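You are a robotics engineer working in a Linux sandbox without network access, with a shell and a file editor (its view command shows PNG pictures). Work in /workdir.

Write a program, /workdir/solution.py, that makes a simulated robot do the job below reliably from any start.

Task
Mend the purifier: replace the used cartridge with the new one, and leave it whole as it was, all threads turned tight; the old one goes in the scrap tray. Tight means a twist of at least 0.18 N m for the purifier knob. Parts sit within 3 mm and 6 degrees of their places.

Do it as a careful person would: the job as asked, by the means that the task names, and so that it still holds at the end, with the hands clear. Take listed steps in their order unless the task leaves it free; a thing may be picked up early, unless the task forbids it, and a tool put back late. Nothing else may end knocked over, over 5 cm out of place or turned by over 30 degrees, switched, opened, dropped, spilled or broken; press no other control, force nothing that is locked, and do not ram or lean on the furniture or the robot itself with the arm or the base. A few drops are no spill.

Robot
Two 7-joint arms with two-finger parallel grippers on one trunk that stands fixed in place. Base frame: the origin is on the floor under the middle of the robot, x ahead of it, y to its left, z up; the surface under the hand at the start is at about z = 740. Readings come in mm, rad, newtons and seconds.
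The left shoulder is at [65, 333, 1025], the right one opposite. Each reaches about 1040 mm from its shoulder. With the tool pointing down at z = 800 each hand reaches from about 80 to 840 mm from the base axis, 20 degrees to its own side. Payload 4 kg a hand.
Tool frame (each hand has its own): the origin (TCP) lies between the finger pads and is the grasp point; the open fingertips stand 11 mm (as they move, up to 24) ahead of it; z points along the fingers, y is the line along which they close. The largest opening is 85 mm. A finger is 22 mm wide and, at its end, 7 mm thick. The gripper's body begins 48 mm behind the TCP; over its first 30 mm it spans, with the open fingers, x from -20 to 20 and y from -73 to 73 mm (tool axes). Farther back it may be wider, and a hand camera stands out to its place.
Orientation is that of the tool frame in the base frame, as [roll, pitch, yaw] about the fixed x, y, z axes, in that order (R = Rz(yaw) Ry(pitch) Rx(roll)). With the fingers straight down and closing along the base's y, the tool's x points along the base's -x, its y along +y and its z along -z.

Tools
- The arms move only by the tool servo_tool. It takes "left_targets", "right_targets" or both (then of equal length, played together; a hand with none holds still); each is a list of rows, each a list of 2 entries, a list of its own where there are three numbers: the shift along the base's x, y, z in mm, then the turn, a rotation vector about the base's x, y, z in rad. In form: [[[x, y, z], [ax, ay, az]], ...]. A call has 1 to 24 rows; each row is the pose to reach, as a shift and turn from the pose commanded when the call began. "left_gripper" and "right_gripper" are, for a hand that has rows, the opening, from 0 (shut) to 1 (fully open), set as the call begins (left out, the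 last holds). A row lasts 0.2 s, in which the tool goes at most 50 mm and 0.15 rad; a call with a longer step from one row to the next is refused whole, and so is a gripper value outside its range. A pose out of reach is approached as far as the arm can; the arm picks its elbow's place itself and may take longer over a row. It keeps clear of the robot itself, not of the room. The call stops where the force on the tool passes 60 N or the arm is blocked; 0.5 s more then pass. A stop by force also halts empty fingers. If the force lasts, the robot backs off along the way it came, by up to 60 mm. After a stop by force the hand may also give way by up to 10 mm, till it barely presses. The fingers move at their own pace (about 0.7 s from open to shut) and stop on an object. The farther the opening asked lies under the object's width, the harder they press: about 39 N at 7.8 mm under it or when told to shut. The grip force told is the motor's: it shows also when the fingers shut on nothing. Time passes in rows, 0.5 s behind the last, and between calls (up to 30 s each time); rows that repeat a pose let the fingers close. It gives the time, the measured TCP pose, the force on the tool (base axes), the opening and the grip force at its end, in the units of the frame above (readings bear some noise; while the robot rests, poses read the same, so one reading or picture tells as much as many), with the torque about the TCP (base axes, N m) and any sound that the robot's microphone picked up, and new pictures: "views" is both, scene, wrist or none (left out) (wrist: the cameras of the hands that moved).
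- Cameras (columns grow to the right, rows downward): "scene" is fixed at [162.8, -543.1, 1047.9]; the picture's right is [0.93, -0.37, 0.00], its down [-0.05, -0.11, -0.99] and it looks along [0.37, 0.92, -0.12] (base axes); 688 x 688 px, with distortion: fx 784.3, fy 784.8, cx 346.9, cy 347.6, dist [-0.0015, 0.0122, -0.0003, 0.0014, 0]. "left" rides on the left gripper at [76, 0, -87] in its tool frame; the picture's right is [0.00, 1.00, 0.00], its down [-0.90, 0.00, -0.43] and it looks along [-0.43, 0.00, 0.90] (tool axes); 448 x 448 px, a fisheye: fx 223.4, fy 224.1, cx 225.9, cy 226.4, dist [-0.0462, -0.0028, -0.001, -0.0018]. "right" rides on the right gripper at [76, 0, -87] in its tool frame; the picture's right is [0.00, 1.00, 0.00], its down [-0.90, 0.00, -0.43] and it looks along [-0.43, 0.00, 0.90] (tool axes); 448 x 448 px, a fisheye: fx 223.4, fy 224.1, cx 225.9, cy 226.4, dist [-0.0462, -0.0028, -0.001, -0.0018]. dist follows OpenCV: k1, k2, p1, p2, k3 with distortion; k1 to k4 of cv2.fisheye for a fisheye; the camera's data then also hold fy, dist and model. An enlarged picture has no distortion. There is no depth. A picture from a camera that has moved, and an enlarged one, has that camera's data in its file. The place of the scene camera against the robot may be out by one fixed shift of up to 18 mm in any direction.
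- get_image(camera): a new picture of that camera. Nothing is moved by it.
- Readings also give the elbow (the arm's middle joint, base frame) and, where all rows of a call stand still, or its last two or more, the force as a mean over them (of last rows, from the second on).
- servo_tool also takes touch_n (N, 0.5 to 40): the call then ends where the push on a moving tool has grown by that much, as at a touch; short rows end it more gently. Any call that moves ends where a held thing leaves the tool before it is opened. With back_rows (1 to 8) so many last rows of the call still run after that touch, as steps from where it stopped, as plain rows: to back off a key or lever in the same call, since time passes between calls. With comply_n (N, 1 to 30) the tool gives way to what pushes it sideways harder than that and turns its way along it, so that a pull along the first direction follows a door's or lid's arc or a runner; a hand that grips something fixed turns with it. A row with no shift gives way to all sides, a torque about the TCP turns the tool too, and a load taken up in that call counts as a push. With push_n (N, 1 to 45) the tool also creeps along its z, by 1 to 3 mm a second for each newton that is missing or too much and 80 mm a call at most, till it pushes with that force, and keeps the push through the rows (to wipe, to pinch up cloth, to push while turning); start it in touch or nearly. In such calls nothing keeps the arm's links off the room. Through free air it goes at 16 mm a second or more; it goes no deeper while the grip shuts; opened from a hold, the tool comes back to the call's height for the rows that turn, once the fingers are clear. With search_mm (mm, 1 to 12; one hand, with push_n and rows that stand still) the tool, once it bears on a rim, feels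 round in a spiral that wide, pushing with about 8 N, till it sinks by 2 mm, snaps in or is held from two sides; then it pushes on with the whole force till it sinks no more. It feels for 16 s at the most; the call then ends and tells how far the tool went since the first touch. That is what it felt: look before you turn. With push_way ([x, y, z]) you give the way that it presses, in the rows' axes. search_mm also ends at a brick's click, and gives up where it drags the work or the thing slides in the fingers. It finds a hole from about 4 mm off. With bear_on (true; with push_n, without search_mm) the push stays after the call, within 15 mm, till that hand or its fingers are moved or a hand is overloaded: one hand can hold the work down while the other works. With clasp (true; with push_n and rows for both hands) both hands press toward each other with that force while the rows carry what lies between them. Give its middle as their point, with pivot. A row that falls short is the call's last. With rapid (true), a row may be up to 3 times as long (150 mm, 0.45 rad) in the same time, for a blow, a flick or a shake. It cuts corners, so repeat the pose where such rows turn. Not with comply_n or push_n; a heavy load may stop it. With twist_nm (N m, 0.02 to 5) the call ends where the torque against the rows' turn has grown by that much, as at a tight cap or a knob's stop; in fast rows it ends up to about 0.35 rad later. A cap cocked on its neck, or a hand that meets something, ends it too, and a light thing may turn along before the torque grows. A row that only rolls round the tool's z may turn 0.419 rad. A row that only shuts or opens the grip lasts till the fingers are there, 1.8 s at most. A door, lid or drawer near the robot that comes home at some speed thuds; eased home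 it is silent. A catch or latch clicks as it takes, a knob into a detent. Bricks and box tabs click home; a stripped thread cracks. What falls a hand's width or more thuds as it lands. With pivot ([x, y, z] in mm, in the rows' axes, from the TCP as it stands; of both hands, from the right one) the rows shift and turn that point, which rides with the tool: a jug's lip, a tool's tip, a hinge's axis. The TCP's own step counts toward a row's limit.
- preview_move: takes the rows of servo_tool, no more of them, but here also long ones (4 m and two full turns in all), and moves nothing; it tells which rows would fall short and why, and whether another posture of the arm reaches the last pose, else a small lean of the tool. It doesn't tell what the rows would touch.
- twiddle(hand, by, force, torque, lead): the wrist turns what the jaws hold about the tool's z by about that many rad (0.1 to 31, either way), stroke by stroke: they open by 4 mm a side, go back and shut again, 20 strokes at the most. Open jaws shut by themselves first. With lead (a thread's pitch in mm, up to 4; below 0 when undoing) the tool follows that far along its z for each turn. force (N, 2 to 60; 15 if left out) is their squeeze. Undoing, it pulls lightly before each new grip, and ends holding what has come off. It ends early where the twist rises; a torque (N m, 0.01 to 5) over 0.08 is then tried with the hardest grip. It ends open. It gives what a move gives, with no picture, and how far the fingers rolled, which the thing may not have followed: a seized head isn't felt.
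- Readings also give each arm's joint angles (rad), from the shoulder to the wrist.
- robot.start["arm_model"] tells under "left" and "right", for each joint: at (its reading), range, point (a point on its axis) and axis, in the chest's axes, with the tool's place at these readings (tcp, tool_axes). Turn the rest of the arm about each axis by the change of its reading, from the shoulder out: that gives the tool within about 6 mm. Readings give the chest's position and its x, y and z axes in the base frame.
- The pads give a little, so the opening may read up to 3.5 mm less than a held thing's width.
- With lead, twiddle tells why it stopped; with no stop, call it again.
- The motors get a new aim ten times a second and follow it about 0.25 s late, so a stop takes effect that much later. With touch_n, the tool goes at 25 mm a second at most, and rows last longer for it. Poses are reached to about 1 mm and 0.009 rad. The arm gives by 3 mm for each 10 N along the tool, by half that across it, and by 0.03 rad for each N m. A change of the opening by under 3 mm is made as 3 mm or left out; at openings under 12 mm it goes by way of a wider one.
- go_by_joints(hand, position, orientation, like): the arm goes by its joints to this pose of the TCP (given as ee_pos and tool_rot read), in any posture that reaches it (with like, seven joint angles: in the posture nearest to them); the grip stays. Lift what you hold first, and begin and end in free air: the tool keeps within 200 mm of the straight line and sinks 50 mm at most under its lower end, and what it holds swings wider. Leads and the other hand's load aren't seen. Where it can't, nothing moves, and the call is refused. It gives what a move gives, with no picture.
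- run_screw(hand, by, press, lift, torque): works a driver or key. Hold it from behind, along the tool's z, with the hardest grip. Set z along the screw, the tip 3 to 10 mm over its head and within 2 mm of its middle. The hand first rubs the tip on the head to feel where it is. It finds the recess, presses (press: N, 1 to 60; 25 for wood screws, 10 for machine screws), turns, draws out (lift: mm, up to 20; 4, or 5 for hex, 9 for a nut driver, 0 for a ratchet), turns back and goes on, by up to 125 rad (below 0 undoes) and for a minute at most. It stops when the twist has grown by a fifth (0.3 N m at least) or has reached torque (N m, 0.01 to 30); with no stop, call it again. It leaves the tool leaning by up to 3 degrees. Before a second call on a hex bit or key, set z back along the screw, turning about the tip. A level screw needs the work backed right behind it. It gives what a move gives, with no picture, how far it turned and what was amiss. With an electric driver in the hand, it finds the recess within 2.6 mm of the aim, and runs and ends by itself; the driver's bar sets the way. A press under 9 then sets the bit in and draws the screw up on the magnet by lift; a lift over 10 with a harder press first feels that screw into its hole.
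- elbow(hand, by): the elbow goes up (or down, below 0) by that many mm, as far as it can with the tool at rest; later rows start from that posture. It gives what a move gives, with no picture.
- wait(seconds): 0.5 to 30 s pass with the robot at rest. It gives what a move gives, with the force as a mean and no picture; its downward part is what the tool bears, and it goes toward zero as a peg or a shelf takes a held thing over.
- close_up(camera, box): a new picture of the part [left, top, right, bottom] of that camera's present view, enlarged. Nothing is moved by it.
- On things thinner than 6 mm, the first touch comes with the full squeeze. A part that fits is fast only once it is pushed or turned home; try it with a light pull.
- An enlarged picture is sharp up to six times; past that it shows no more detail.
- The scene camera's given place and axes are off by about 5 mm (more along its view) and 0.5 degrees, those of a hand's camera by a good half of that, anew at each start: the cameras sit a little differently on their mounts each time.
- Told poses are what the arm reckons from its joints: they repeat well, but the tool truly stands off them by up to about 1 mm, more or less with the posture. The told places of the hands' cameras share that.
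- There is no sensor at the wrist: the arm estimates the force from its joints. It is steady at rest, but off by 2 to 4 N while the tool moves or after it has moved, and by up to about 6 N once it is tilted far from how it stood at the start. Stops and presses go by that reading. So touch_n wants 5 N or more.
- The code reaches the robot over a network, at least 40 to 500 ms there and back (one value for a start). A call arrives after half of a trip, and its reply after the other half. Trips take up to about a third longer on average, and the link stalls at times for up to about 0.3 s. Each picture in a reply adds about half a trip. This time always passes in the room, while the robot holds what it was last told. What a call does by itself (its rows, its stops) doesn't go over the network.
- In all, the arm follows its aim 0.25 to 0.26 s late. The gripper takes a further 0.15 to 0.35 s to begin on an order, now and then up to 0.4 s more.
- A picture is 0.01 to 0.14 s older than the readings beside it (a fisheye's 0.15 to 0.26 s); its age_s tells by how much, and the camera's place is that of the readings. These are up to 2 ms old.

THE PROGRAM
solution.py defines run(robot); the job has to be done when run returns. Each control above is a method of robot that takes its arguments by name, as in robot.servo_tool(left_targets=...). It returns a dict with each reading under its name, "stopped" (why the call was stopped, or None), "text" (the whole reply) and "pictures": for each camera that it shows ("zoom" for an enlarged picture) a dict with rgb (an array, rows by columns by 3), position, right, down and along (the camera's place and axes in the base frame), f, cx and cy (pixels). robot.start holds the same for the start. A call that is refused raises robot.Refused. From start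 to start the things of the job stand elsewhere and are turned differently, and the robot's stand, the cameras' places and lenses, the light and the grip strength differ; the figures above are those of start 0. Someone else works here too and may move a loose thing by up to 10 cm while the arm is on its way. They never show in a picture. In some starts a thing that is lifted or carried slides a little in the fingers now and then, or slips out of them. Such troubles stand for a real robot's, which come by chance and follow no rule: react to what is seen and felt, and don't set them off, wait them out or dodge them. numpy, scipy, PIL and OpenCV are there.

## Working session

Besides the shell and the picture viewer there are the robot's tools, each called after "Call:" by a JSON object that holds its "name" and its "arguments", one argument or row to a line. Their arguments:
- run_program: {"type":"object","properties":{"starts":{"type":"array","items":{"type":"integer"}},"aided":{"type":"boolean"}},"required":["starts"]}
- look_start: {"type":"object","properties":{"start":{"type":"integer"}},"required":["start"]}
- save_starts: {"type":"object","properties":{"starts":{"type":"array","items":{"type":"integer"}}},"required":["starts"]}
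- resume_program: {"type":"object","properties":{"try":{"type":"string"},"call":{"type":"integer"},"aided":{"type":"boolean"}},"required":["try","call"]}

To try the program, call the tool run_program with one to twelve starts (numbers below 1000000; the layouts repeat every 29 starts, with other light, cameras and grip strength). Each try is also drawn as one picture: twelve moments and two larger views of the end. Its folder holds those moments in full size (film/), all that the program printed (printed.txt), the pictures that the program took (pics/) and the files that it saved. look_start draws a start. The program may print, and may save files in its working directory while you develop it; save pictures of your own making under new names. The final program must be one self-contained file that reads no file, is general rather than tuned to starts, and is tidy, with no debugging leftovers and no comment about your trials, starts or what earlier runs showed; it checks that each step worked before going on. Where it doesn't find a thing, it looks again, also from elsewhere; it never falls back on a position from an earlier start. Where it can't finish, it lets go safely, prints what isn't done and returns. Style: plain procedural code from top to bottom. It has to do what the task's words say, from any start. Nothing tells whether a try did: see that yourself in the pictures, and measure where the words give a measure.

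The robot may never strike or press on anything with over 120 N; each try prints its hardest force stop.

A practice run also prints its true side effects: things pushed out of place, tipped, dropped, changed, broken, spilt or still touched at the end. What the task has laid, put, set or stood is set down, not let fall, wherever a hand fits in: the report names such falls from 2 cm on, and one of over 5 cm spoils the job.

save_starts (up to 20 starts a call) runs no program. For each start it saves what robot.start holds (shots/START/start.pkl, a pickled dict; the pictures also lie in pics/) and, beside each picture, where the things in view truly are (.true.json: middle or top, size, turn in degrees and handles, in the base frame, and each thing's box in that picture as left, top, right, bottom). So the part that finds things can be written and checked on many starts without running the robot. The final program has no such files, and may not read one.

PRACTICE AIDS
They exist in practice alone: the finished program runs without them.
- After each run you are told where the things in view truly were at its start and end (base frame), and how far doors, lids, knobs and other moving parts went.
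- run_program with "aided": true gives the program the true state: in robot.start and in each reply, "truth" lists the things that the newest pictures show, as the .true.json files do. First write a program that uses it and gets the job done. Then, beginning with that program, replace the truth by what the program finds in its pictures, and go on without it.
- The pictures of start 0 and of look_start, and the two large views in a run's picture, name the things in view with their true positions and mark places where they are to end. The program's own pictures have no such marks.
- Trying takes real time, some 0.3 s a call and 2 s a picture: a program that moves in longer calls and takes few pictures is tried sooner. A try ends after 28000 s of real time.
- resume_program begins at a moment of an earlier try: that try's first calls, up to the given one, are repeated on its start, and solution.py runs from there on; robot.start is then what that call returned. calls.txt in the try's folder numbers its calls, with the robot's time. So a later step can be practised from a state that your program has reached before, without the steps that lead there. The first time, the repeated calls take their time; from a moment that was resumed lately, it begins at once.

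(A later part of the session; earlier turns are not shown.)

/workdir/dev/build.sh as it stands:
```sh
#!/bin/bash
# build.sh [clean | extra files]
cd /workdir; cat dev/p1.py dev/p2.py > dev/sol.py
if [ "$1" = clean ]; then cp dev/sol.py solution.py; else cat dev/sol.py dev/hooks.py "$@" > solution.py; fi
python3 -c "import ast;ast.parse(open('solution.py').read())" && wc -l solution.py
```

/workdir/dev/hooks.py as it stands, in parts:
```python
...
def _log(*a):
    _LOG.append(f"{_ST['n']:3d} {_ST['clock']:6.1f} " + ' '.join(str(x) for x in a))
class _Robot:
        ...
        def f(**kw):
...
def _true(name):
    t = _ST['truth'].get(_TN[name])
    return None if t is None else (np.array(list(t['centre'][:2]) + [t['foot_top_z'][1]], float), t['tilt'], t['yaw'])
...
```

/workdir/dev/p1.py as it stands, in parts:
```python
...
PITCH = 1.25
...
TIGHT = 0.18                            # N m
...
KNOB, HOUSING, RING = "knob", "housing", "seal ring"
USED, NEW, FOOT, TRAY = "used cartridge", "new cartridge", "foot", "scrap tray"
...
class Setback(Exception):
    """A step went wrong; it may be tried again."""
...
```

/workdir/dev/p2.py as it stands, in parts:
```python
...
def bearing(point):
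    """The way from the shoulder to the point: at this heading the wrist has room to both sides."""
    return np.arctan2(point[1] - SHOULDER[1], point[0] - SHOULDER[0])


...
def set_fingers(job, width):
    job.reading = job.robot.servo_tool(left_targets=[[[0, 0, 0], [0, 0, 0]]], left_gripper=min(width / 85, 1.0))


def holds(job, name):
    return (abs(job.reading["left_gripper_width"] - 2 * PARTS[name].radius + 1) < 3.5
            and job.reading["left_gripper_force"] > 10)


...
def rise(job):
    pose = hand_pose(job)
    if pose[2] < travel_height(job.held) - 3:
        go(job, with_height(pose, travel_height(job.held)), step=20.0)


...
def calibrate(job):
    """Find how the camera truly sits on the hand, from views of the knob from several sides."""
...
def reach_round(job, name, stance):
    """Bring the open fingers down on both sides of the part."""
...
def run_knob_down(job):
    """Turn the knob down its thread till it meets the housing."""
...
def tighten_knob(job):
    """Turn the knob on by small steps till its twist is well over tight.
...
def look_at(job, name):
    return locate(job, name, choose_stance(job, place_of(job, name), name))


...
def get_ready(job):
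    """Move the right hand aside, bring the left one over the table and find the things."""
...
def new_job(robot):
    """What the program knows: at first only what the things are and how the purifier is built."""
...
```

```bash
cd /workdir && cat dev/p2.py | tail -n +421; cat dev/x3.py; cat dev/lg.sh
```

```text
        raise Setback("the knob stopped short of its seat")


def tighten_knob(job):
    """Turn the knob on by small steps till its twist is well over tight.

    The hand bears on it meanwhile, or the foot would spin on the table.
    """
    idle, twists = job.reading["left_torque"][2], []
    set_fingers(job, 0.0)
    if not holds(job, KNOB):
        raise Setback("the fingers didn't shut on the knob")
    push = 0.33 * job.reading["left_gripper_force"]
    while len(twists) < 16 and (len(twists) < 4 or np.mean(twists[-4:]) < 2 * TIGHT):
        job.reading = job.robot.servo_tool(left_targets=[[[0, 0, 0], [0, 0, -0.017 * i]] for i in (1, 2, 3)],
                                           push_n=push)
        twists.append(job.reading["left_torque"][2] - idle)
    set_fingers(job, 60.0)
    rise(job)
    if np.mean(twists[-4:]) < TIGHT:
        raise Setback("the knob doesn't feel tight")


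def look_at(job, name):
    return locate(job, name, choose_stance(job, place_of(job, name), name))


def bring(job, name, goal):
    """Take the part to its goal, unless it was put there already, and see that it stands there."""
    if (name, goal) not in job.done:
        if name == KNOB and name in job.built:
            unscrew_knob(job)
        elif job.held != name:
            pick_up(job, name)
        put_down(job, name, goal)
    if (name, goal) == (KNOB, FOOT):
        run_knob_down(job)
        tighten_knob(job)
    top = look_at(job, name)
    if goal == TRAY and np.linalg.norm((top - locate(job, TRAY, hand_pose(job)[3:]))[:2]) > 45:
        job.done.remove((name, goal))
        raise Setback(f"the {name} isn't in the {TRAY}")


def get_ready(job):
    """Move the right hand aside, bring the left one over the table and find the things."""
    aside = np.array([380.0, -300.0, 1120.0])
    shift = aside - job.reading["right_ee_pos"]
    count = int(np.linalg.norm(shift) / 40) + 1
    job.reading = job.robot.servo_tool(right_targets=[[(shift * (i + 1) / count).tolist(), [0, 0, 0]]
                                                      for i in range(count)])
    if np.linalg.norm(aside - job.reading["right_ee_pos"]) > 30:
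        raise Stuck("the right hand doesn't get out of the way")
    job.reading = job.robot.go_by_joints(hand="left", position=[460, 280, 1080], orientation=[np.pi, 0, 0],
                                         like=[0.15, 0.2, 0.0, 1.5, 0.0, 1.45, 0.15])
    survey(job)
    if job.lost:
        raise Setback(f"the {job.lost[0]} doesn't show")


# ---------------------------------------------------------------- when a step goes wrong

def release(job):
    """Lower what the hand holds till it bears on something, open the fingers and take them clear."""
    name = job.held
    if name and holds(job, name):
        feel_down(job, with_height(hand_pose(job), TABLE + 18), step=3.0)
    job.held = None
    set_fingers(job, 2 * PARTS[name].radius + 20 if name else 85.0)
    rise(job)


def stands(job, name, on_rod):
    """Whether the part stands upright on the rod, or else on the table where it was last seen."""
    if on_rod and name not in job.built:
        job.built.append(name)
    try:
        look_at(job, name)
    except Setback:
        if on_rod:
            job.built.remove(name)
            job.done.discard((name, FOOT))
        return False
    if on_rod:
        job.places.pop(name, None)
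    return True


def see_lying(job, name, pictures):
    """The middle of a part that lies on its side, and the way in which its top points."""
    cells = ndimage.binary_dilation(job.free, iterations=12) & ~cells_of_things(job, 0)
    middle, _, score = find_lying(pictures, name, cells)
    if score > 0.6:
        job.free |= cells_near([middle], PARTS[name].height / 2 + 10)
        pictures = look_down(job, middle, choose_stance(job, at_height(middle, ROD_TOP), name))
        middle, angle, score = find_lying(pictures, name, cells_near([middle], 30))
    if score < 0.75:
        raise Setback(f"the {name} doesn't show anywhere")
    ends = np.array([angle, angle + np.pi])
    if name == HOUSING:         # its blue band is near its top
        bands = [at_height(middle, TABLE + 58) + np.outer(np.arange(18, 29), way(end)) for end in ends]
        tone = sample(tones(pictures[0]), project(pictures[0], np.array(bands))).mean(1)
        return middle, ends[np.argmax(tone[:, 1] - tone[:, 0])]
    return middle, ends[np.argmax([(middle - job.fell_from) @ way(end) for end in ends])]


def tip_up(job, name, middle, angle):
    """Stand a lying part up, or one that stands on its head (angle None) on its side.

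    Where the leaning hand has no room for that, the part is only laid in a better place.
    """
    part = PARTS[name]
    foot_end = max(part.height - 15, 24.0)          # from the fingers to the part's lower end
    low = at_height(middle, TABLE + max(part.radius, 27.0))
    if angle is None:
        poses = [np.append(low, [bearing(low) + turn, TIP]) for turn in np.arange(-2.4, 2.5, 0.2)]
    else:
        job.free |= cells_near([middle + shift * part.height * way(angle) for shift in (-0.4, 0, 0.4)], part.radius + 12)
        headings = bearing(low) + (np.array([angle + np.pi, angle]) - bearing(low)) % (2 * np.pi) - np.pi
        poses = [np.append(low + (foot_end - part.height / 2) * way(angle), [headings[0], TIP])]
        poses += [np.append(low, [heading, 0.0]) for heading in headings]
    heights, outline = reliefs(job), hand_outline(name)
    pose = min(poses, key=lambda pose: awkwardness(job, heights, outline, pose) + 15 * (pose[4] != TIP))
    upright = angle is not None and pose[4] == TIP
    lean = TIP + np.pi / 2 if pose[4] == TIP else 0.0
    goal = parking_pose(job, name, TABLE + foot_end, [lean]) if upright else parking_pose(job, name, low[2], [lean, TIP])
    if angle is not None and np.cos(pose[3] - angle) < 0:
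        goal[3] -= np.pi * np.sign(goal[3] - bearing(goal))
    go(job, with_height(pose, travel_height(None)), left_gripper=(2 * part.radius + 18) / 85)
    if feel_down(job, pose) > 4:
        raise Setback(f"the fingers met something over the {name}")
    set_fingers(job, 0.0)
    if not holds(job, name):
        raise Setback(f"the fingers didn't shut on the {name}")
    job.held = name
    try:
        rise(job)
        go(job, with_height(goal, travel_height(name)))
    finally:
        release(job)
    job.fell_from = goal[:3] - 100 * way(goal[3]) * (np.sign(np.cos(pose[3] - angle)) if angle is not None else 1)
    job.places[name] = at_height(goal, TABLE + part.height)


def recover(job, name=None):
    """Get the hand clear, look over the table again, and see that the part is held or stands upright."""
    if job.held and not holds(job, job.held):
        job.fell_from = tool_frame(job)[0]
        job.places[name] = at_height(job.fell_from, TABLE + PARTS[name].height)
        job.held = None
    if not job.held:
        set_fingers(job, 85.0)
    for _ in range(5):
        if name and not job.held and name not in job.built:
            job.places.setdefault(name, at_height(job.fell_from, TABLE + PARTS[name].height))
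        pictures = survey(job)
        if not name or job.held:
            return
        if name in job.places and name not in job.lost and stands(job, name, False):
            return
        job.places.pop(name, None)
        if stands(job, name, True):
            return
        tip_up(job, name, *see_lying(job, name, pictures))
    raise Setback(f"the {name} won't stand up")


def persist(job, step, *arguments):
    """Do the step; after a setback, recover and try it again."""
    for attempt in range(6):
        try:
            if attempt:
                recover(job, *arguments[:1])
            return step(job, *arguments)
        except (Setback, job.robot.Refused) as setback:
            reason = str(setback)
            job.setbacks.append(hand_pose(job))
            print("Setback:", reason)
    raise Stuck(reason)


def let_go(job):
    """Stand what the hand holds on the table, or else on what lies under it, and take the hand clear."""
    with suppress(Setback, Stuck, job.robot.Refused):
        if job.held:
            rise(job)
            put_down(job, job.held, None)
    with suppress(Setback, job.robot.Refused):
        release(job)


# ---------------------------------------------------------------- the job

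def new_job(robot):
    """What the program knows: at first only what the things are and how the purifier is built."""
    job = SimpleNamespace(robot=robot, reading=robot.start, mount=np.zeros(6), surveys=0, setbacks=[], fell_from=np.zeros(3),
                          held=None, built=[USED, RING, HOUSING, KNOB], done=set())
    job.places = {name: np.array([0.0, 0.0, TABLE + PARTS[name].height]) for name in (FOOT, NEW, TRAY)}
    position, axes = tool_frame(job)
    lens = robot.start["pictures"]["left"]
    job.lens = dict(lens, position=(lens["position"] - position) @ axes,
                    **{axis: lens[axis] @ axes for axis in ("right", "down", "along")})
    return job


def run(robot):
    job = new_job(robot)
    steps = [(KNOB, None), (HOUSING, None), (RING, None), (USED, TRAY),
             (NEW, FOOT), (RING, FOOT), (HOUSING, FOOT), (KNOB, FOOT), (USED, TRAY)]
    try:
        persist(job, get_ready)
        persist(job, calibrate)
        while steps:
            persist(job, bring, *steps[0])
            steps.pop(0)
        print("Done: the new cartridge is in, the knob is tight and the used cartridge stands in the tray.")
    except Stuck as reason:
        let_go(job)
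        left = dict.fromkeys(f"{name} to the {goal or 'table'}" for name, goal in steps)
        print(f"Stopped, as {reason}. Not done:", ", ".join(left))

def _yaw(job, tag):
    job.robot.get_image(camera='left'); k = _true(KNOB); f = _true(FOOT); h = _true(HOUSING)
    _log('X', tag, 'rel', k and f and (k[2] - f[2] + 180) % 360 - 180, 'foot', f, 'knob', k)
_sf = set_fingers
def set_fingers(job, w):
    _sf(job, w); _yaw(job, 'fingers %d' % w)
def _run(robot):
    job = new_job(robot); get_ready(job); calibrate(job); job.done.add((KNOB, FOOT))
    for i in range(2):
        reach_round(job, KNOB, [bearing(job.places[FOOT]) - 0.6, 0.0])
        set_fingers(job, 0)
        job.reading = job.robot.servo_tool(left_targets=[[[0, 0, 0], [0, 0, 0.3 * i]] for i in (1, 2, 3, 4, 4)]); _yaw(job, 'undone')
        try: tighten_knob(job)
        except Setback as e: print(e)
        _yaw(job, 'end')
#!/bin/bash
# lg.sh run pattern before after [count]
grep -v "  match\|  fit" runs/$1/log.txt | sed 's/ el \[[^]]*\]//; s/array//g; s/the force on the tool changed by as much as was asked/TOUCH/; s/  */ /g; s/0\.\([0-9][0-9]\)[0-9]\{6,\}/.\1/g; s/12\.566370614359172/4pi/' | grep -m${5:-1} -B$3 -A$4 "$2" | cut -c1-${6:-260}
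```

```bash
cd /workdir && dev/build.sh dev/x3.py && grep -h "left_gripper_force\|fingers" runs/018_start33/log.txt | head -3; for s in 33 34 37 38 39 41 42 44; do echo -n "$s: "; grep -o "w [0-9.]* [0-9.]*" runs/018_start$s/log.txt | awk '{print $3}' | sort -n | tail -1; done
```

```text
1102 solution.py
 36  109.9     twidd 0 {'by': -12.566370614359172, 'force': 20, 'lead': -1.25} [679.9, 101.3, 892.9] [-3.135, -0.003, 1.594] F [-0.2, -0.3, -0.1] Tz 0.02 w 54.4 0.0 j7 -1.819 el [380.1, 176.1, 1249.9] ['fingers rolled: -12.566', 'strokes: 5']
 38  182.1     twidd 0 {'by': -12.566370614359172, 'force': 20, 'lead': -1.25} [680.0, 101.4, 896.0] [-3.129, 0.003, 1.586] F [-0.1, -1.1, -0.6] Tz -0.03 w 54.4 0.1 j7 -1.824 el [383.1, 182.0, 1250.1] ['fingers rolled: -12.566', 'strokes: 5']
 40  255.8     twidd 0 {'by': -12.566370614359172, 'force': 20, 'lead': -1.25} [679.8, 101.0, 899.0] [-3.128, -0.009, 1.587] F [0.3, -0.3, -0.5] Tz -0.11 w 54.4 0.0 j7 -1.834 el [384.0, 181.0, 1248.8] ['fingers rolled: -12.566', 'strokes: 5']
33: 39.0
34: 39.2
37: 34.4
38: 44.0
39: 27.4
41: 23.0
42: 37.4
44: 44.2
```

Call:
{"name": "run_program", "arguments": {
  "starts": [41,44],
  "aided": true
}}

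```text
start 41: the program ran to its end; ended at 116 s after 95 calls; force stops 0; side effects: none; picture: runs/019_start41/film.png
truly, at the start (base frame, mm): purifier foot middle [578.0, 82.0, 808.0], turned -108.0 degrees; new cartridge middle [715.0, 279.0, 780.0], turned -98.0 degrees; purifier housing middle [566.0, 94.0, 813.0], turned -108.0 degrees; purifier knob middle [566.0, 94.0, 876.0], turned -108.0 degrees; scrap tray top [574.0, 281.0, 744.0], turned 141.0 degrees; scrap tray middle [574.0, 281.0, 755.0], turned 141.0 degrees; water basin middle [597.0, -115.0, 760.0], turned -90.0 degrees; water pump middle [547.0, -245.0, 766.0], turned -90.0 degrees
truly, at the end (base frame, mm): purifier foot middle [578.0, 82.0, 808.0], turned -108.0 degrees; new cartridge middle [715.0, 279.0, 780.0], turned -98.0 degrees; purifier housing middle [566.0, 94.0, 813.0], turned -108.0 degrees; purifier knob middle [566.0, 94.0, 876.0], turned -62.0 degrees; scrap tray top [574.0, 281.0, 744.0], turned 141.0 degrees; scrap tray middle [574.0, 281.0, 755.0], turned 141.0 degrees; water basin middle [597.0, -115.0, 760.0], turned -90.0 degrees; noodle strainer middle [769.0, -115.0, 761.0], turned -90.0 degrees; battery middle [707.0, -210.0, 765.0], turned -90.0 degrees; water pump middle [547.0, -245.0, 766.0], turned -90.0 degrees; battery cover middle [642.0, -245.0, 755.0], turned -90.0 degrees; leaflet middle [954.0, 184.0, 873.0], turned -92.0 degrees; dipping cup middle [782.0, -218.0, 762.0], turned -90.0 degrees; battery middle [707.0, -280.0, 765.0], turned -90.0 degrees
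the knob doesn't feel tight
the knob doesn't feel tight

start 44: the program ran to its end; ended at 134 s after 95 calls; force stops 0; side effects: none; picture: runs/019_start44/film.png
truly, at the start (base frame, mm): purifier foot middle [432.0, 84.0, 808.0], turned -127.0 degrees; new cartridge middle [613.0, 226.0, 780.0], turned -88.0 degrees; purifier housing middle [425.0, 100.0, 813.0], turned -127.0 degrees; purifier knob middle [424.0, 100.0, 876.0], turned -127.0 degrees; scrap tray top [454.0, 340.0, 744.0], turned -77.0 degrees; scrap tray middle [454.0, 340.0, 755.0], turned -77.0 degrees; water basin middle [497.0, -115.0, 760.0], turned -90.0 degrees; leaflet middle [800.0, 243.0, 873.0], turned -94.0 degrees; water pump middle [447.0, -245.0, 766.0], turned -90.0 degrees
truly, at the end (base frame, mm): purifier foot middle [432.0, 84.0, 808.0], turned -127.0 degrees; new cartridge middle [613.0, 226.0, 780.0], turned -88.0 degrees; purifier housing middle [425.0, 100.0, 813.0], turned -127.0 degrees; purifier knob middle [425.0, 100.0, 876.0], turned -83.0 degrees; scrap tray top [454.0, 340.0, 744.0], turned -77.0 degrees; water basin middle [497.0, -115.0, 760.0], turned -90.0 degrees; scrap tray middle [454.0, 340.0, 755.0], turned -77.0 degrees; noodle strainer middle [669.0, -115.0, 761.0], turned -90.0 degrees; water pump middle [447.0, -245.0, 766.0], turned -90.0 degrees; battery middle [607.0, -210.0, 765.0], turned -90.0 degrees; battery cover middle [542.0, -245.0, 755.0], turned -90.0 degrees; leaflet middle [800.0, 243.0, 873.0], turned -94.0 degrees; battery middle [607.0, -280.0, 765.0], turned -90.0 degrees; dipping cup middle [682.0, -218.0, 762.0], turned -90.0 degrees
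the knob doesn't feel tight
the knob doesn't feel tight
```

```bash
cd /workdir && dev/lg.sh 019_start44 "X undone" 3 26 1 230
```

```text
 35 58.5 servo 1 {'left_gripper': 0.0} [424.6, 98.7, 889.3] [3.142, 0.0, -1.164] F [2.8, 1.8, -0.9] Tz 0.15 w 36.7 43.8 j7 0.644 
 36 58.5 X fingers 0 rel 0.0 foot (([432., 84., 875.]), 0, -127.0) knob (([424., 100., 888.]), 0, -127.0)
 37 60.9 servo 5 [424.7, 99.1, 889.6] [-3.14, 0.0, 0.037] F [-0.4, 4.3, 0.8] Tz 0.17 w 36.7 44.3 j7 0.031 
 38 60.9 X undone rel 69.0 foot (([432., 84., 875.]), 0, -127.0) knob (([424., 100., 888.]), 0, -58.0)
 39 62.4 servo 1 {'left_gripper': 0.0} [424.7, 99.1, 889.6] [-3.14, 0.0, 0.037] F [0.0, 4.5, 0.8] Tz 0.19 w 36.7 43.5 j7 0.031 
 40 62.4 X fingers 0 rel 69.0 foot (([432., 84., 875.]), 0, -127.0) knob (([424., 100., 888.]), 0, -58.0)
 41 64.3 servo 3 {'push_n': 14.355} [424.7, 99.1, 889.6] [-3.14, 0.0, -0.016] F [-2.5, 6.3, 14.2] Tz 0.14 w 36.7 43.7 j7 0.072 
 42 65.7 servo 3 {'push_n': 14.355} [424.7, 99.1, 889.6] [-3.14, 0.0, -0.063] F [-2.2, 6.4, 13.8] Tz 0.32 w 36.7 43.9 j7 0.11 
 43 67.1 servo 3 {'push_n': 14.355} [424.7, 99.1, 889.6] [-3.14, 0.0, -0.11] F [-2.3, 6.2, 13.9] Tz 0.18 w 36.7 43.3 j7 0.148 
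 44 68.5 servo 3 {'push_n': 14.355} [424.7, 99.0, 889.5] [-3.14, 0.0, -0.162] F [-2.7, 5.0, 13.7] Tz 0.27 w 36.7 43.7 j7 0.19 
 45 69.9 servo 3 {'push_n': 14.355} [424.7, 99.0, 889.5] [-3.14, 0.0, -0.215] F [-0.9, 4.2, 12.4] Tz 0.16 w 36.7 44.1 j7 0.232 
 46 71.3 servo 3 {'push_n': 14.355} [424.7, 99.0, 889.5] [-3.14, -0.002, -0.265] F [-0.8, 4.0, 13.8] Tz 0.08 w 36.7 43.9 j7 0.272 
 47 72.8 servo 3 {'push_n': 14.355} [424.7, 99.0, 889.5] [-3.14, -0.002, -0.314] F [-1.4, 3.3, 13.8] Tz 0.26 w 36.7 43.6 j7 0.312 
 48 74.2 servo 3 {'push_n': 14.355} [424.7, 99.0, 889.5] [-3.14, -0.002, -0.368] F [-2.1, 3.9, 16.3] Tz 0.13 w 36.7 43.7 j7 0.356 
 49 75.6 servo 3 {'push_n': 14.355} [424.7, 99.0, 889.5] [-3.14, -0.001, -0.419] F [-1.2, 4.3, 15.2] Tz 0.1 w 36.7 43.7 j7 0.396 
 50 77.2 servo 3 {'push_n': 14.355} [424.7, 99.0, 889.5] [-3.14, -0.004, -0.471] F [-0.9, 4.0, 13.0] Tz 0.22 w 36.7 43.9 j7 0.436 
 51 78.6 servo 3 {'push_n': 14.355} [424.7, 98.9, 889.5] [-3.14, -0.004, -0.522] F [-1.4, 4.4, 14.6] Tz 0.17 w 36.7 43.8 j7 0.478 
 52 80.0 servo 3 {'push_n': 14.355} [424.6, 98.9, 889.5] [-3.14, -0.004, -0.571] F [-1.5, 3.2, 13.8] Tz 0.1 w 36.7 44.1 j7 0.518 
 53 81.4 servo 3 {'push_n': 14.355} [424.6, 98.9, 889.5] [-3.14, -0.005, -0.62] F [-2.3, 3.6, 14.3] Tz 0.18 w 36.7 44.0 j7 0.559 
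 54 82.8 servo 3 {'push_n': 14.355} [424.6, 98.9, 889.5] [-3.14, -0.006, -0.672] F [-2.3, 4.0, 14.6] Tz 0.15 w 36.7 43.8 j7 0.6 
 55 84.2 servo 3 {'push_n': 14.355} [424.6, 98.9, 889.5] [-3.14, -0.005, -0.723] F [-2.0, 4.2, 15.2] Tz 0.14 w 36.7 43.9 j7 0.641 
 56 85.6 servo 3 {'push_n': 14.355} [424.6, 98.9, 889.5] [-3.14, -0.007, -0.772] F [-1.4, 4.2, 14.9] Tz 0.03 w 36.7 43.9 j7 0.681 
 57 87.5 servo 1 {'left_gripper': .70} [424.6, 98.9, 889.5] [-3.141, -0.007, -0.77] F [1.9, 1.3, 0.2] Tz 0.0 w 60.8 0.1 j7 0.677 
 58 87.5 X fingers 60 rel 23.0 foot (([432., 84., 875.]), 0, -127.0) knob (([425., 100., 888.]), 0, -104.0)
 59 89.4 servo 3 [425.4, 99.1, 918.6] [3.142, -0.007, -0.779] F [1.8, 1.9, -2.2] Tz 0.08 w 60.8 0.2 j7 0.642 
 60 90.7 servo 2 [424.5, 98.2, 924.6] [-3.14, -0.005, -0.77] F [1.8, 2.4, -2.0] Tz -0.09 w 60.8 0.0 j7 0.623 
 60 90.7 tighten_knob raised Setback the knob doesn't feel tight
 61 90.7 X end rel 23.0 foot (([432., 84., 875.]), 0, -127.0) knob (([425., 100., 888.]), 0, -104.0)
 62 92.9 servo 5 [395.2, 169.4, 925.5] [3.134, -0.002, -1.176] F [2.0, 1.5, -1.3] Tz 0.06 w 60.8 0.0 j7 1.073 
 64 92.9 LOCATE knob [425.13 99.09 888. ] true (([425., 100., 888.]), 0, -104.0)
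```

```bash
cd /workdir && cat > dev/x4.py <<'EOF'

def _yaw(job, tag):
    job.robot.get_image(camera='left'); k = _true(KNOB); f = _true(FOOT); h = _true(HOUSING)
    _log('X', tag, 'rel', k and f and (k[2] - f[2] + 180) % 360 - 180, 'foot', f, 'knob', k)
def _run(robot):
    job = new_job(robot); get_ready(job); calibrate(job); job.done.add((KNOB, FOOT))
    for i in range(2):
        reach_round(job, KNOB, [bearing(job.places[FOOT]) - 0.6, 0.0])
        job.reading = job.robot.twiddle(hand="left", by=-3.0 - i, force=20, lead=-PITCH); _yaw(job, 'undone')
        if i == 0:
            for k in range(5): job.robot.wait(seconds=0.5)
            for k in range(5): job.robot.wait(seconds=3)
            for k in range(5): job.robot.servo_tool(left_targets=[[[0, 0, 0], [0, 0, 0]]] * 12)
        set_fingers(job, 0)
        try:
            run_knob_down(job); tighten_knob(job)
        except Setback as e: print(e)
        _yaw(job, 'end')
EOF
dev/build.sh dev/x4.py
```

```text
1104 solution.py
```

Call:
{"name": "run_program", "arguments": {
  "starts": [41,44],
  "aided": true
}}

```text
start 41: the program ran to its end; ended at 204 s after 96 calls; force stops 0; side effects: none; picture: runs/020_start41/film.png
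truly, at the start (base frame, mm): purifier foot middle [578.0, 82.0, 808.0], turned -108.0 degrees; new cartridge middle [715.0, 279.0, 780.0], turned -98.0 degrees; purifier housing middle [566.0, 94.0, 813.0], turned -108.0 degrees; purifier knob middle [566.0, 94.0, 876.0], turned -108.0 degrees; scrap tray top [574.0, 281.0, 744.0], turned 141.0 degrees; scrap tray middle [574.0, 281.0, 755.0], turned 141.0 degrees; water basin middle [597.0, -115.0, 760.0], turned -90.0 degrees; water pump middle [547.0, -245.0, 766.0], turned -90.0 degrees
truly, at the end (base frame, mm): purifier foot middle [578.0, 82.0, 808.0], turned -108.0 degrees; new cartridge middle [715.0, 279.0, 780.0], turned -98.0 degrees; purifier housing middle [566.0, 94.0, 813.0], turned -108.0 degrees; purifier knob middle [566.0, 94.0, 876.0], turned -130.0 degrees; scrap tray top [574.0, 281.0, 744.0], turned 141.0 degrees; scrap tray middle [574.0, 281.0, 755.0], turned 141.0 degrees; water basin middle [597.0, -115.0, 760.0], turned -90.0 degrees; noodle strainer middle [769.0, -115.0, 761.0], turned -90.0 degrees; battery middle [707.0, -210.0, 765.0], turned -90.0 degrees; water pump middle [547.0, -245.0, 766.0], turned -90.0 degrees; battery cover middle [642.0, -245.0, 755.0], turned -90.0 degrees; leaflet middle [954.0, 184.0, 873.0], turned -92.0 degrees; dipping cup middle [782.0, -218.0, 762.0], turned -90.0 degrees; battery middle [707.0, -280.0, 765.0], turned -90.0 degrees

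start 44: the program ran to its end; ended at 229 s after 100 calls; force stops 0; side effects: none; picture: runs/020_start44/film.png
truly, at the start (base frame, mm): purifier foot middle [432.0, 84.0, 808.0], turned -127.0 degrees; new cartridge middle [613.0, 226.0, 780.0], turned -88.0 degrees; purifier housing middle [425.0, 100.0, 813.0], turned -127.0 degrees; purifier knob middle [424.0, 100.0, 876.0], turned -127.0 degrees; scrap tray top [454.0, 340.0, 744.0], turned -77.0 degrees; scrap tray middle [454.0, 340.0, 755.0], turned -77.0 degrees; water basin middle [497.0, -115.0, 760.0], turned -90.0 degrees; leaflet middle [800.0, 243.0, 873.0], turned -94.0 degrees; water pump middle [447.0, -245.0, 766.0], turned -90.0 degrees
truly, at the end (base frame, mm): purifier foot middle [432.0, 83.0, 808.0], turned -127.0 degrees; new cartridge middle [613.0, 226.0, 780.0], turned -88.0 degrees; purifier housing middle [425.0, 99.0, 813.0], turned -127.0 degrees; purifier knob middle [425.0, 99.0, 876.0], turned -147.0 degrees; scrap tray top [454.0, 340.0, 744.0], turned -77.0 degrees; water basin middle [497.0, -115.0, 760.0], turned -90.0 degrees; scrap tray middle [454.0, 340.0, 755.0], turned -77.0 degrees; noodle strainer middle [669.0, -115.0, 761.0], turned -90.0 degrees; water pump middle [447.0, -245.0, 766.0], turned -90.0 degrees; battery middle [607.0, -210.0, 765.0], turned -90.0 degrees; battery cover middle [542.0, -245.0, 755.0], turned -90.0 degrees; leaflet middle [800.0, 243.0, 873.0], turned -94.0 degrees; battery middle [607.0, -280.0, 765.0], turned -90.0 degrees; dipping cup middle [682.0, -218.0, 762.0], turned -90.0 degrees
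```

```bash
cd /workdir && for s in 41 44; do dev/lg.sh 020_start$s "X undone" 1 200 1 260 | sed 's/servo [0-9]* //; s/\[[-0-9., ]*\] \[[-0-9., ]*\] F/F/' | grep -v "HOLD\|LOCATE" | cut -c1-150; done
```

```text
 35 61.9 twidd 0 {'by': -3.0, 'force': 20, 'lead': -1.25} F [0.3, -0.9, -0.2] Tz 0.14 w 54.4 0.1 j7 -2.026 ['fingers rolled: -3.002', 'strokes: 2']
 36 61.9 X undone rel 172.0 foot (([578., 82., 875.]), 0, -108.0) knob (([566., 94., 889.]), 0, 64.0)
 37 63.3 wait 0 {'seconds': 0.5} F [0.3, -0.9, -0.3] Tz 0.14 w 54.4 0.0 j7 -2.026 
 38 64.5 wait 0 {'seconds': 0.5} F [0.2, -0.9, -0.3] Tz 0.14 w 54.4 0.0 j7 -2.026 
 39 65.6 wait 0 {'seconds': 0.5} F [0.2, -0.9, -0.3] Tz 0.14 w 54.4 0.0 j7 -2.026 
 40 66.8 wait 0 {'seconds': 0.5} F [0.2, -0.9, -0.3] Tz 0.14 w 54.4 0.0 j7 -2.026 
 41 67.9 wait 0 {'seconds': 0.5} F [0.2, -0.8, -0.4] Tz 0.14 w 54.4 0.0 j7 -2.026 
 42 71.6 wait 0 {'seconds': 3} F [0.2, -0.9, -0.3] Tz 0.14 w 54.4 0.0 j7 -2.026 
 43 75.2 wait 0 {'seconds': 3} F [0.2, -0.9, -0.4] Tz 0.14 w 54.4 0.0 j7 -2.026 
 44 78.9 wait 0 {'seconds': 3} F [0.1, -0.9, -0.4] Tz 0.13 w 54.4 0.1 j7 -2.026 
 45 82.5 wait 0 {'seconds': 3} F [0.1, -1.0, -0.4] Tz 0.14 w 54.4 0.0 j7 -2.026 
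 46 86.2 wait 0 {'seconds': 3} F [0.1, -0.9, -0.4] Tz 0.14 w 54.4 0.0 j7 -2.026 
 47 89.2 F [0.1, -0.9, -0.4] Tz 0.14 w 54.4 0.1 j7 -2.026 
 48 92.3 F [0.1, -0.9, -0.4] Tz 0.13 w 54.4 0.0 j7 -2.026 
 49 95.3 F [0.1, -0.8, -0.3] Tz 0.13 w 54.4 0.1 j7 -2.026 
 50 98.4 F [0.1, -0.9, -0.3] Tz 0.13 w 54.4 0.1 j7 -2.026 
 51 101.4 F [0.1, -0.9, -0.3] Tz 0.13 w 54.4 0.0 j7 -2.026 
 52 103.2 {'left_gripper': 0.0} F [-0.8, -0.9, 1.0] Tz 0.15 w 35.9 22.6 j7 -2.026 
 53 120.5 twidd 0 {'by': 4pi, 'force': 20, 'torque': 0.08, 'lead': 1.25} F [1.4, -1.6, -0.9] Tz -0.07 w 54.0 0.0 j7 -0.323 ['fingers rolled: 3.002', '
 54 122.0 {'left_gripper': .70} F [1.1, -1.6, -0.3] Tz -0.09 w 59.9 0.1 j7 -0.312 
 56 122.0 TIGHT rel 1.0 (([566., 94., 888.]), 0, -107.0) (([578., 82., 875.]), 0, -108.0)
 57 124.4 {'left_gripper': 0.0} F [1.2, -1.6, -0.2] Tz -0.1 w 35.5 23.1 j7 -0.312 
 58 125.6 {'push_n': 7.623000000000001} F [-0.8, 0.3, 7.2] Tz 0.16 w 35.5 22.8 j7 -0.274 
 59 126.9 {'push_n': 7.623000000000001} F [-1.8, 0.7, 8.1] Tz 0.21 w 35.5 22.4 j7 -0.232 
 60 128.1 {'push_n': 7.623000000000001} F [-1.0, 0.0, 6.7] Tz 0.19 w 35.5 22.6 j7 -0.187 
 61 129.4 {'push_n': 7.623000000000001} F [-1.9, 0.7, 7.6] Tz 0.35 w 35.5 22.6 j7 -0.14 
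 62 130.6 {'push_n': 7.623000000000001} F [-2.5, 1.1, 7.9] Tz 0.46 w 35.5 22.7 j7 -0.098 
 63 132.5 {'left_gripper': .70} F [0.0, -0.9, -0.3] Tz 0.14 w 59.9 0.1 j7 -0.096 
 64 133.8 F [1.1, -0.7, -1.2] Tz 0.12 w 59.9 0.1 j7 -0.096 
 65 134.8 F [1.7, -0.2, -1.2] Tz 0.01 w 59.9 0.0 j7 -0.099 
 66 134.8 TIGHT rel -13.0 (([566., 94., 888.]), 0, -121.0) (([578., 82., 875.]), 0, -108.0)
 67 134.8 X end rel -13.0 foot (([578., 82., 875.]), 0, -108.0) knob (([566., 94., 888.]), 0, -121.0)
 68 137.5 F [0.8, -2.0, -1.2] Tz -0.04 w 59.9 0.0 j7 0.646 
 71 139.3 {'left_gripper': .69} F [-0.1, -0.5, -0.7] Tz -0.09 w 59.9 0.1 j7 0.559 
 72 140.4 F [-0.1, -0.8, -0.6] Tz 0.07 w 59.9 0.0 j7 0.552 
 73 142.4 {'touch_n': 7.0} F [0.5, -0.3, 0.0] Tz 0.07 w 59.9 0.0 j7 0.559 
 75 163.7 twidd 0 {'by': -4.0, 'force': 20, 'lead': -1.25} F [1.0, -0.3, -1.1] Tz -0.01 w 54.8 0.1 j7 -2.929 ['fingers rolled: -3.997', 'strokes: 3']
 76 163.7 X undone rel -144.0 foot (([578., 82., 875.]), 0, -108.0) knob (([566., 94., 889.]), 0, 108.0)
 77 165.7 {'left_gripper': 0.0} F [1.0, -0.4, -1.3] Tz 0.0 w 36.6 22.4 j7 -2.93 
 78 183.6 twidd 0 {'by': 4pi, 'force': 20, 'torque': 0.08, 'lead': 1.25} F [0.6, -2.2, -0.8] Tz -0.08 w 54.8 0.0 j7 -0.531 ['fingers rolled: 3.438', '
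 79 184.9 {'left_gripper': .70} F [0.2, -0.9, -0.7] Tz 0.1 w 59.9 0.2 j7 -0.344 
 81 184.9 TIGHT rel -3.0 (([566., 94., 888.]), 0, -111.0) (([578., 82., 875.]), 0, -108.0)
 82 187.5 {'left_gripper': 0.0} F [0.3, -1.1, -0.8] Tz -0.02 w 35.9 22.7 j7 -0.344 
 83 188.7 {'push_n': 7.4910000000000005} F [-0.5, 0.9, 6.2] Tz 0.3 w 35.5 22.4 j7 -0.3 
 84 190.0 {'push_n': 7.4910000000000005} F [-2.6, -0.5, 7.3] Tz 0.17 w 35.5 21.6 j7 -0.264 
 85 191.2 {'push_n': 7.4910000000000005} F [-2.3, -0.1, 7.0] Tz 0.16 w 35.5 21.8 j7 -0.22 
 86 192.5 {'push_n': 7.4910000000000005} F [-1.0, 1.0, 7.5] Tz 0.26 w 35.5 21.9 j7 -0.176 
 87 193.7 {'push_n': 7.4910000000000005} F [-0.6, 0.0, 7.8] Tz 0.32 w 35.5 22.4 j7 -0.136 
 88 195.0 {'push_n': 7.4910000000000005} F [0.0, -0.4, 5.9] Tz 0.24 w 35.5 22.1 j7 -0.089 
 89 196.2 {'push_n': 7.4910000000000005} F [-0.5, -0.8, 5.9] Tz 0.63 w 35.5 22.4 j7 -0.047 
 90 197.7 {'push_n': 7.4910000000000005} F [0.3, -1.6, 8.0] Tz 0.58 w 35.5 22.3 j7 -0.005 
 91 198.9 {'push_n': 7.4910000000000005} F [-0.9, -1.1, 8.8] Tz 0.54 w 35.9 21.9 j7 0.033 
 92 200.8 {'left_gripper': .70} F [0.2, -0.8, 0.8] Tz -0.03 w 59.9 0.0 j7 0.035 
 93 202.0 F [0.4, -0.8, 0.0] Tz 0.03 w 59.9 0.1 j7 0.051 
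 94 203.1 F [-0.9, -0.3, 0.6] Tz -0.13 w 59.9 0.1 j7 0.035 
 95 203.1 TIGHT rel -22.0 (([566., 94., 888.]), 0, -130.0) (([578., 82., 875.]), 0, -108.0)
 96 203.1 X end rel -22.0 foot (([578., 82., 875.]), 0, -108.0) knob (([566., 94., 888.]), 0, -130.0)
 35 69.0 twidd 0 {'by': -3.0, 'force': 20, 'lead': -1.25} F [3.0, 1.2, 0.0] Tz 0.09 w 54.7 0.0 j7 -1.916 ['fingers rolled: -3.002', 'strokes: 2']
 36 69.0 X undone rel 172.0 foot (([432., 84., 875.]), 0, -127.0) knob (([424., 100., 889.]), 0, 45.0)
 37 70.9 wait 0 {'seconds': 0.5} F [2.9, 1.2, -0.1] Tz 0.08 w 54.7 0.1 j7 -1.916 
 38 72.2 wait 0 {'seconds': 0.5} F [3.0, 1.2, -0.2] Tz 0.08 w 54.7 0.0 j7 -1.916 
 39 73.5 wait 0 {'seconds': 0.5} F [2.9, 1.2, -0.3] Tz 0.08 w 54.7 0.1 j7 -1.916 
 40 74.8 wait 0 {'seconds': 0.5} F [2.9, 1.2, -0.1] Tz 0.09 w 54.7 0.1 j7 -1.916 
 41 76.2 wait 0 {'seconds': 0.5} F [2.7, 1.2, -0.1] Tz 0.08 w 54.7 0.0 j7 -1.916 
 42 80.0 wait 0 {'seconds': 3} F [2.8, 1.3, 0.0] Tz 0.09 w 54.7 0.1 j7 -1.916 
 43 83.8 wait 0 {'seconds': 3} F [2.9, 1.3, 0.0] Tz 0.09 w 54.7 0.1 j7 -1.916 
 44 87.7 wait 0 {'seconds': 3} F [2.9, 1.2, 0.0] Tz 0.09 w 54.7 0.1 j7 -1.916 
 45 91.5 wait 0 {'seconds': 3} F [2.9, 1.3, -0.1] Tz 0.09 w 54.7 0.0 j7 -1.916 
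 46 95.3 wait 0 {'seconds': 3} F [2.9, 1.3, 0.1] Tz 0.09 w 54.7 0.1 j7 -1.916 
 47 98.5 F [2.9, 1.5, -0.1] Tz 0.1 w 54.7 0.1 j7 -1.916 
 48 101.7 F [2.7, 1.5, -0.2] Tz 0.09 w 54.7 0.0 j7 -1.916 
 49 104.9 F [2.8, 1.5, -0.2] Tz 0.1 w 54.7 0.1 j7 -1.916 
 50 108.2 F [2.8, 1.4, -0.1] Tz 0.09 w 54.7 0.1 j7 -1.916 
 51 111.4 F [2.9, 1.5, -0.2] Tz 0.09 w 54.7 0.1 j7 -1.916 
 52 113.3 {'left_gripper': 0.0} F [2.7, 1.5, -0.2] Tz 0.09 w 36.7 43.2 j7 -1.916 
 53 130.7 twidd 0 {'by': 4pi, 'force': 20, 'torque': 0.08, 'lead': 1.25} F [0.7, 2.5, -0.4] Tz 0.21 w 54.7 0.0 j7 -0.29 ['fingers rolled: 2.566', 'str
 54 132.4 {'left_gripper': .70} F [1.0, 2.4, 0.7] Tz 0.08 w 60.8 0.1 j7 -0.267 
 56 132.4 TIGHT rel -1.0 (([424., 100., 888.]), 0, -128.0) (([432., 84., 875.]), 0, -127.0)
 57 135.6 {'left_gripper': 0.0} F [0.7, 2.6, 0.7] Tz 0.1 w 36.7 42.7 j7 -0.267 
 58 137.0 {'push_n': 14.091000000000001} F [-2.1, 4.3, 14.0] Tz 0.38 w 36.7 43.7 j7 -0.229 
 59 138.4 {'push_n': 14.091000000000001} F [-2.2, 3.5, 14.2] Tz 0.22 w 36.7 43.4 j7 -0.183 
 60 139.9 {'push_n': 14.091000000000001} F [-2.4, 3.4, 14.8] Tz 0.34 w 36.7 43.2 j7 -0.14 
 61 141.3 {'push_n': 14.091000000000001} F [-2.7, 2.4, 13.0] Tz 0.24 w 36.7 43.4 j7 -0.101 
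 62 142.7 {'push_n': 14.091000000000001} F [-1.6, 3.4, 12.6] Tz 0.57 w 36.7 43.0 j7 -0.056 
 63 144.1 {'push_n': 14.091000000000001} F [-1.4, 4.7, 12.4] Tz 0.53 w 36.7 42.7 j7 -0.023 
 64 145.6 {'push_n': 14.091000000000001} F [-3.0, 4.9, 14.6] Tz 0.45 w 36.4 42.4 j7 0.031 
 65 147.5 {'left_gripper': .70} F [0.6, 2.8, 0.7] Tz 0.13 w 60.5 0.1 j7 0.031 
 66 148.9 F [1.3, 1.6, 0.4] Tz 0.1 w 60.5 0.1 j7 0.021 
 67 150.2 F [0.4, 2.1, -0.7] Tz 0.05 w 60.5 0.0 j7 0.01 
 68 150.2 TIGHT rel -16.0 (([425., 100., 888.]), 0, -143.0) (([432., 84., 875.]), 0, -127.0)
 69 150.2 X end rel -16.0 foot (([432., 84., 875.]), 0, -127.0) knob (([425., 100., 888.]), 0, -143.0)
 70 153.4 F [0.1, 0.5, -1.6] Tz 0.16 w 60.5 0.1 j7 0.724 
 73 155.8 {'left_gripper': .69} F [1.0, 1.2, -1.3] Tz 0.0 w 60.5 0.0 j7 0.593 
 74 157.1 F [1.4, 0.7, -0.8] Tz 0.1 w 60.5 0.0 j7 0.604 
 75 159.2 {'touch_n': 7.0} F [2.4, 1.0, 0.4] Tz 0.19 w 60.5 0.1 j7 0.59 
 77 181.6 twidd 0 {'by': -4.0, 'force': 20, 'lead': -1.25} F [1.4, 1.1, -1.7] Tz 0.07 w 53.6 0.0 j7 -2.815 ['fingers rolled: -3.997', 'strokes: 3']
 78 181.6 X undone rel -146.0 foot (([432., 83., 875.]), 0, -127.0) knob (([425., 99., 889.]), 0, 87.0)
 79 184.1 {'left_gripper': 0.0} F [1.3, 1.2, -1.7] Tz 0.07 w 35.6 43.2 j7 -2.815 
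 80 202.4 twidd 0 {'by': 4pi, 'force': 20, 'torque': 0.08, 'lead': 1.25} F [0.9, 0.9, -0.2] Tz 0.06 w 53.6 0.0 j7 -0.553 ['fingers rolled: 3.438', 'st
 81 204.0 {'left_gripper': .70} F [2.3, 2.1, 0.1] Tz 0.19 w 59.8 0.2 j7 -0.309 
 83 204.0 TIGHT rel -1.0 (([425., 99., 888.]), 0, -128.0) (([432., 83., 875.]), 0, -127.0)
 84 207.2 {'left_gripper': 0.0} F [2.0, -0.1, 0.1] Tz 0.0 w 36.7 43.8 j7 -0.309 
 85 208.7 {'push_n': 14.454} F [-1.6, 2.0, 15.3] Tz 0.27 w 36.7 43.7 j7 -0.272 
 86 210.1 {'push_n': 14.454} F [-2.8, 1.8, 16.5] Tz 0.44 w 36.7 43.8 j7 -0.232 
 87 211.6 {'push_n': 14.454} F [-1.6, 1.3, 13.2] Tz 0.24 w 36.7 44.0 j7 -0.192 
 88 213.0 {'push_n': 14.454} F [-1.3, 1.0, 14.0] Tz 0.38 w 36.7 43.6 j7 -0.143 
 89 214.4 {'push_n': 14.454} F [-1.6, 1.6, 14.9] Tz 0.55 w 36.7 43.6 j7 -0.101 
 90 215.8 {'push_n': 14.454} F [-1.2, 1.0, 15.0] Tz 0.57 w 36.7 43.1 j7 -0.061 
 91 217.2 {'push_n': 14.454} F [0.0, 0.1, 13.9] Tz 0.49 w 36.4 43.8 j7 -0.017 
 92 218.8 {'push_n': 14.454} F [-0.4, -0.3, 16.0] Tz 0.29 w 36.0 43.5 j7 0.03 
 93 220.2 {'push_n': 14.454} F [-0.3, -1.4, 14.5] Tz 0.72 w 36.0 43.8 j7 0.066 
 94 221.6 {'push_n': 14.454} F [-0.5, -1.2, 13.6] Tz 0.57 w 35.6 44.0 j7 0.103 
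 95 223.1 {'push_n': 14.454} F [-0.3, -0.7, 14.2] Tz 0.76 w 35.6 44.1 j7 0.152 
 96 225.1 {'left_gripper': .70} F [2.3, 1.6, -0.2] Tz 0.21 w 59.8 0.1 j7 0.152 
 97 226.5 F [1.3, 1.1, -1.0] Tz 0.02 w 59.8 0.1 j7 0.161 
 98 227.7 F [0.9, 1.2, -1.1] Tz -0.04 w 59.8 0.0 j7 0.145 
 99 227.7 TIGHT rel -20.0 (([425., 99., 888.]), 0, -147.0) (([432., 83., 875.]), 0, -127.0)
100 227.7 X end rel -20.0 foot (([432., 83., 875.]), 0, -127.0) knob (([425., 99., 888.]), 0, -147.0)
```

```bash
cd /workdir && python3 - <<'EOF'
s=open('dev/p2.py').read()
a=s.index('def tighten_knob(job):'); b=s.index('def look_at(job, name):')
s=s[:a]+'''def turn_a_little(job, **options):
    """Turn the hand clockwise by a small step. Returns the twist that it then feels."""
    rows = [[[0, 0, 0], [0, 0, -0.017 * i]] for i in (1, 2, 3)]
    job.reading = job.robot.servo_tool(left_targets=rows, **options)
    return job.reading["left_torque"][2]


def tighten_knob(job):
    """Turn the knob on by small steps till its twist is well over tight.

    The hand bears on it meanwhile, or the foot would spin on the table. The twist is felt only
    roughly, so means are compared with those of the same steps with open fingers.
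    """
    idle, twists = np.mean([turn_a_little(job) for _ in range(6)]), []
    set_fingers(job, 0.0)
    if not holds(job, KNOB):
        raise Setback("the fingers didn't shut on the knob")
    push = 0.33 * job.reading["left_gripper_force"]
    while len(twists) < 16 and (len(twists) < 6 or np.mean(twists[-4:]) < 2 * TIGHT):
        twists.append(turn_a_little(job, push_n=push) - idle)
    set_fingers(job, 60.0)
    rise(job)
    if np.mean(twists[-4:]) < TIGHT:
        raise Setback("the knob doesn't feel tight")


'''+s[b:]
open('dev/p2.py','w').write(s)
EOF
dev/build.sh
```

```text
1092 solution.py
```

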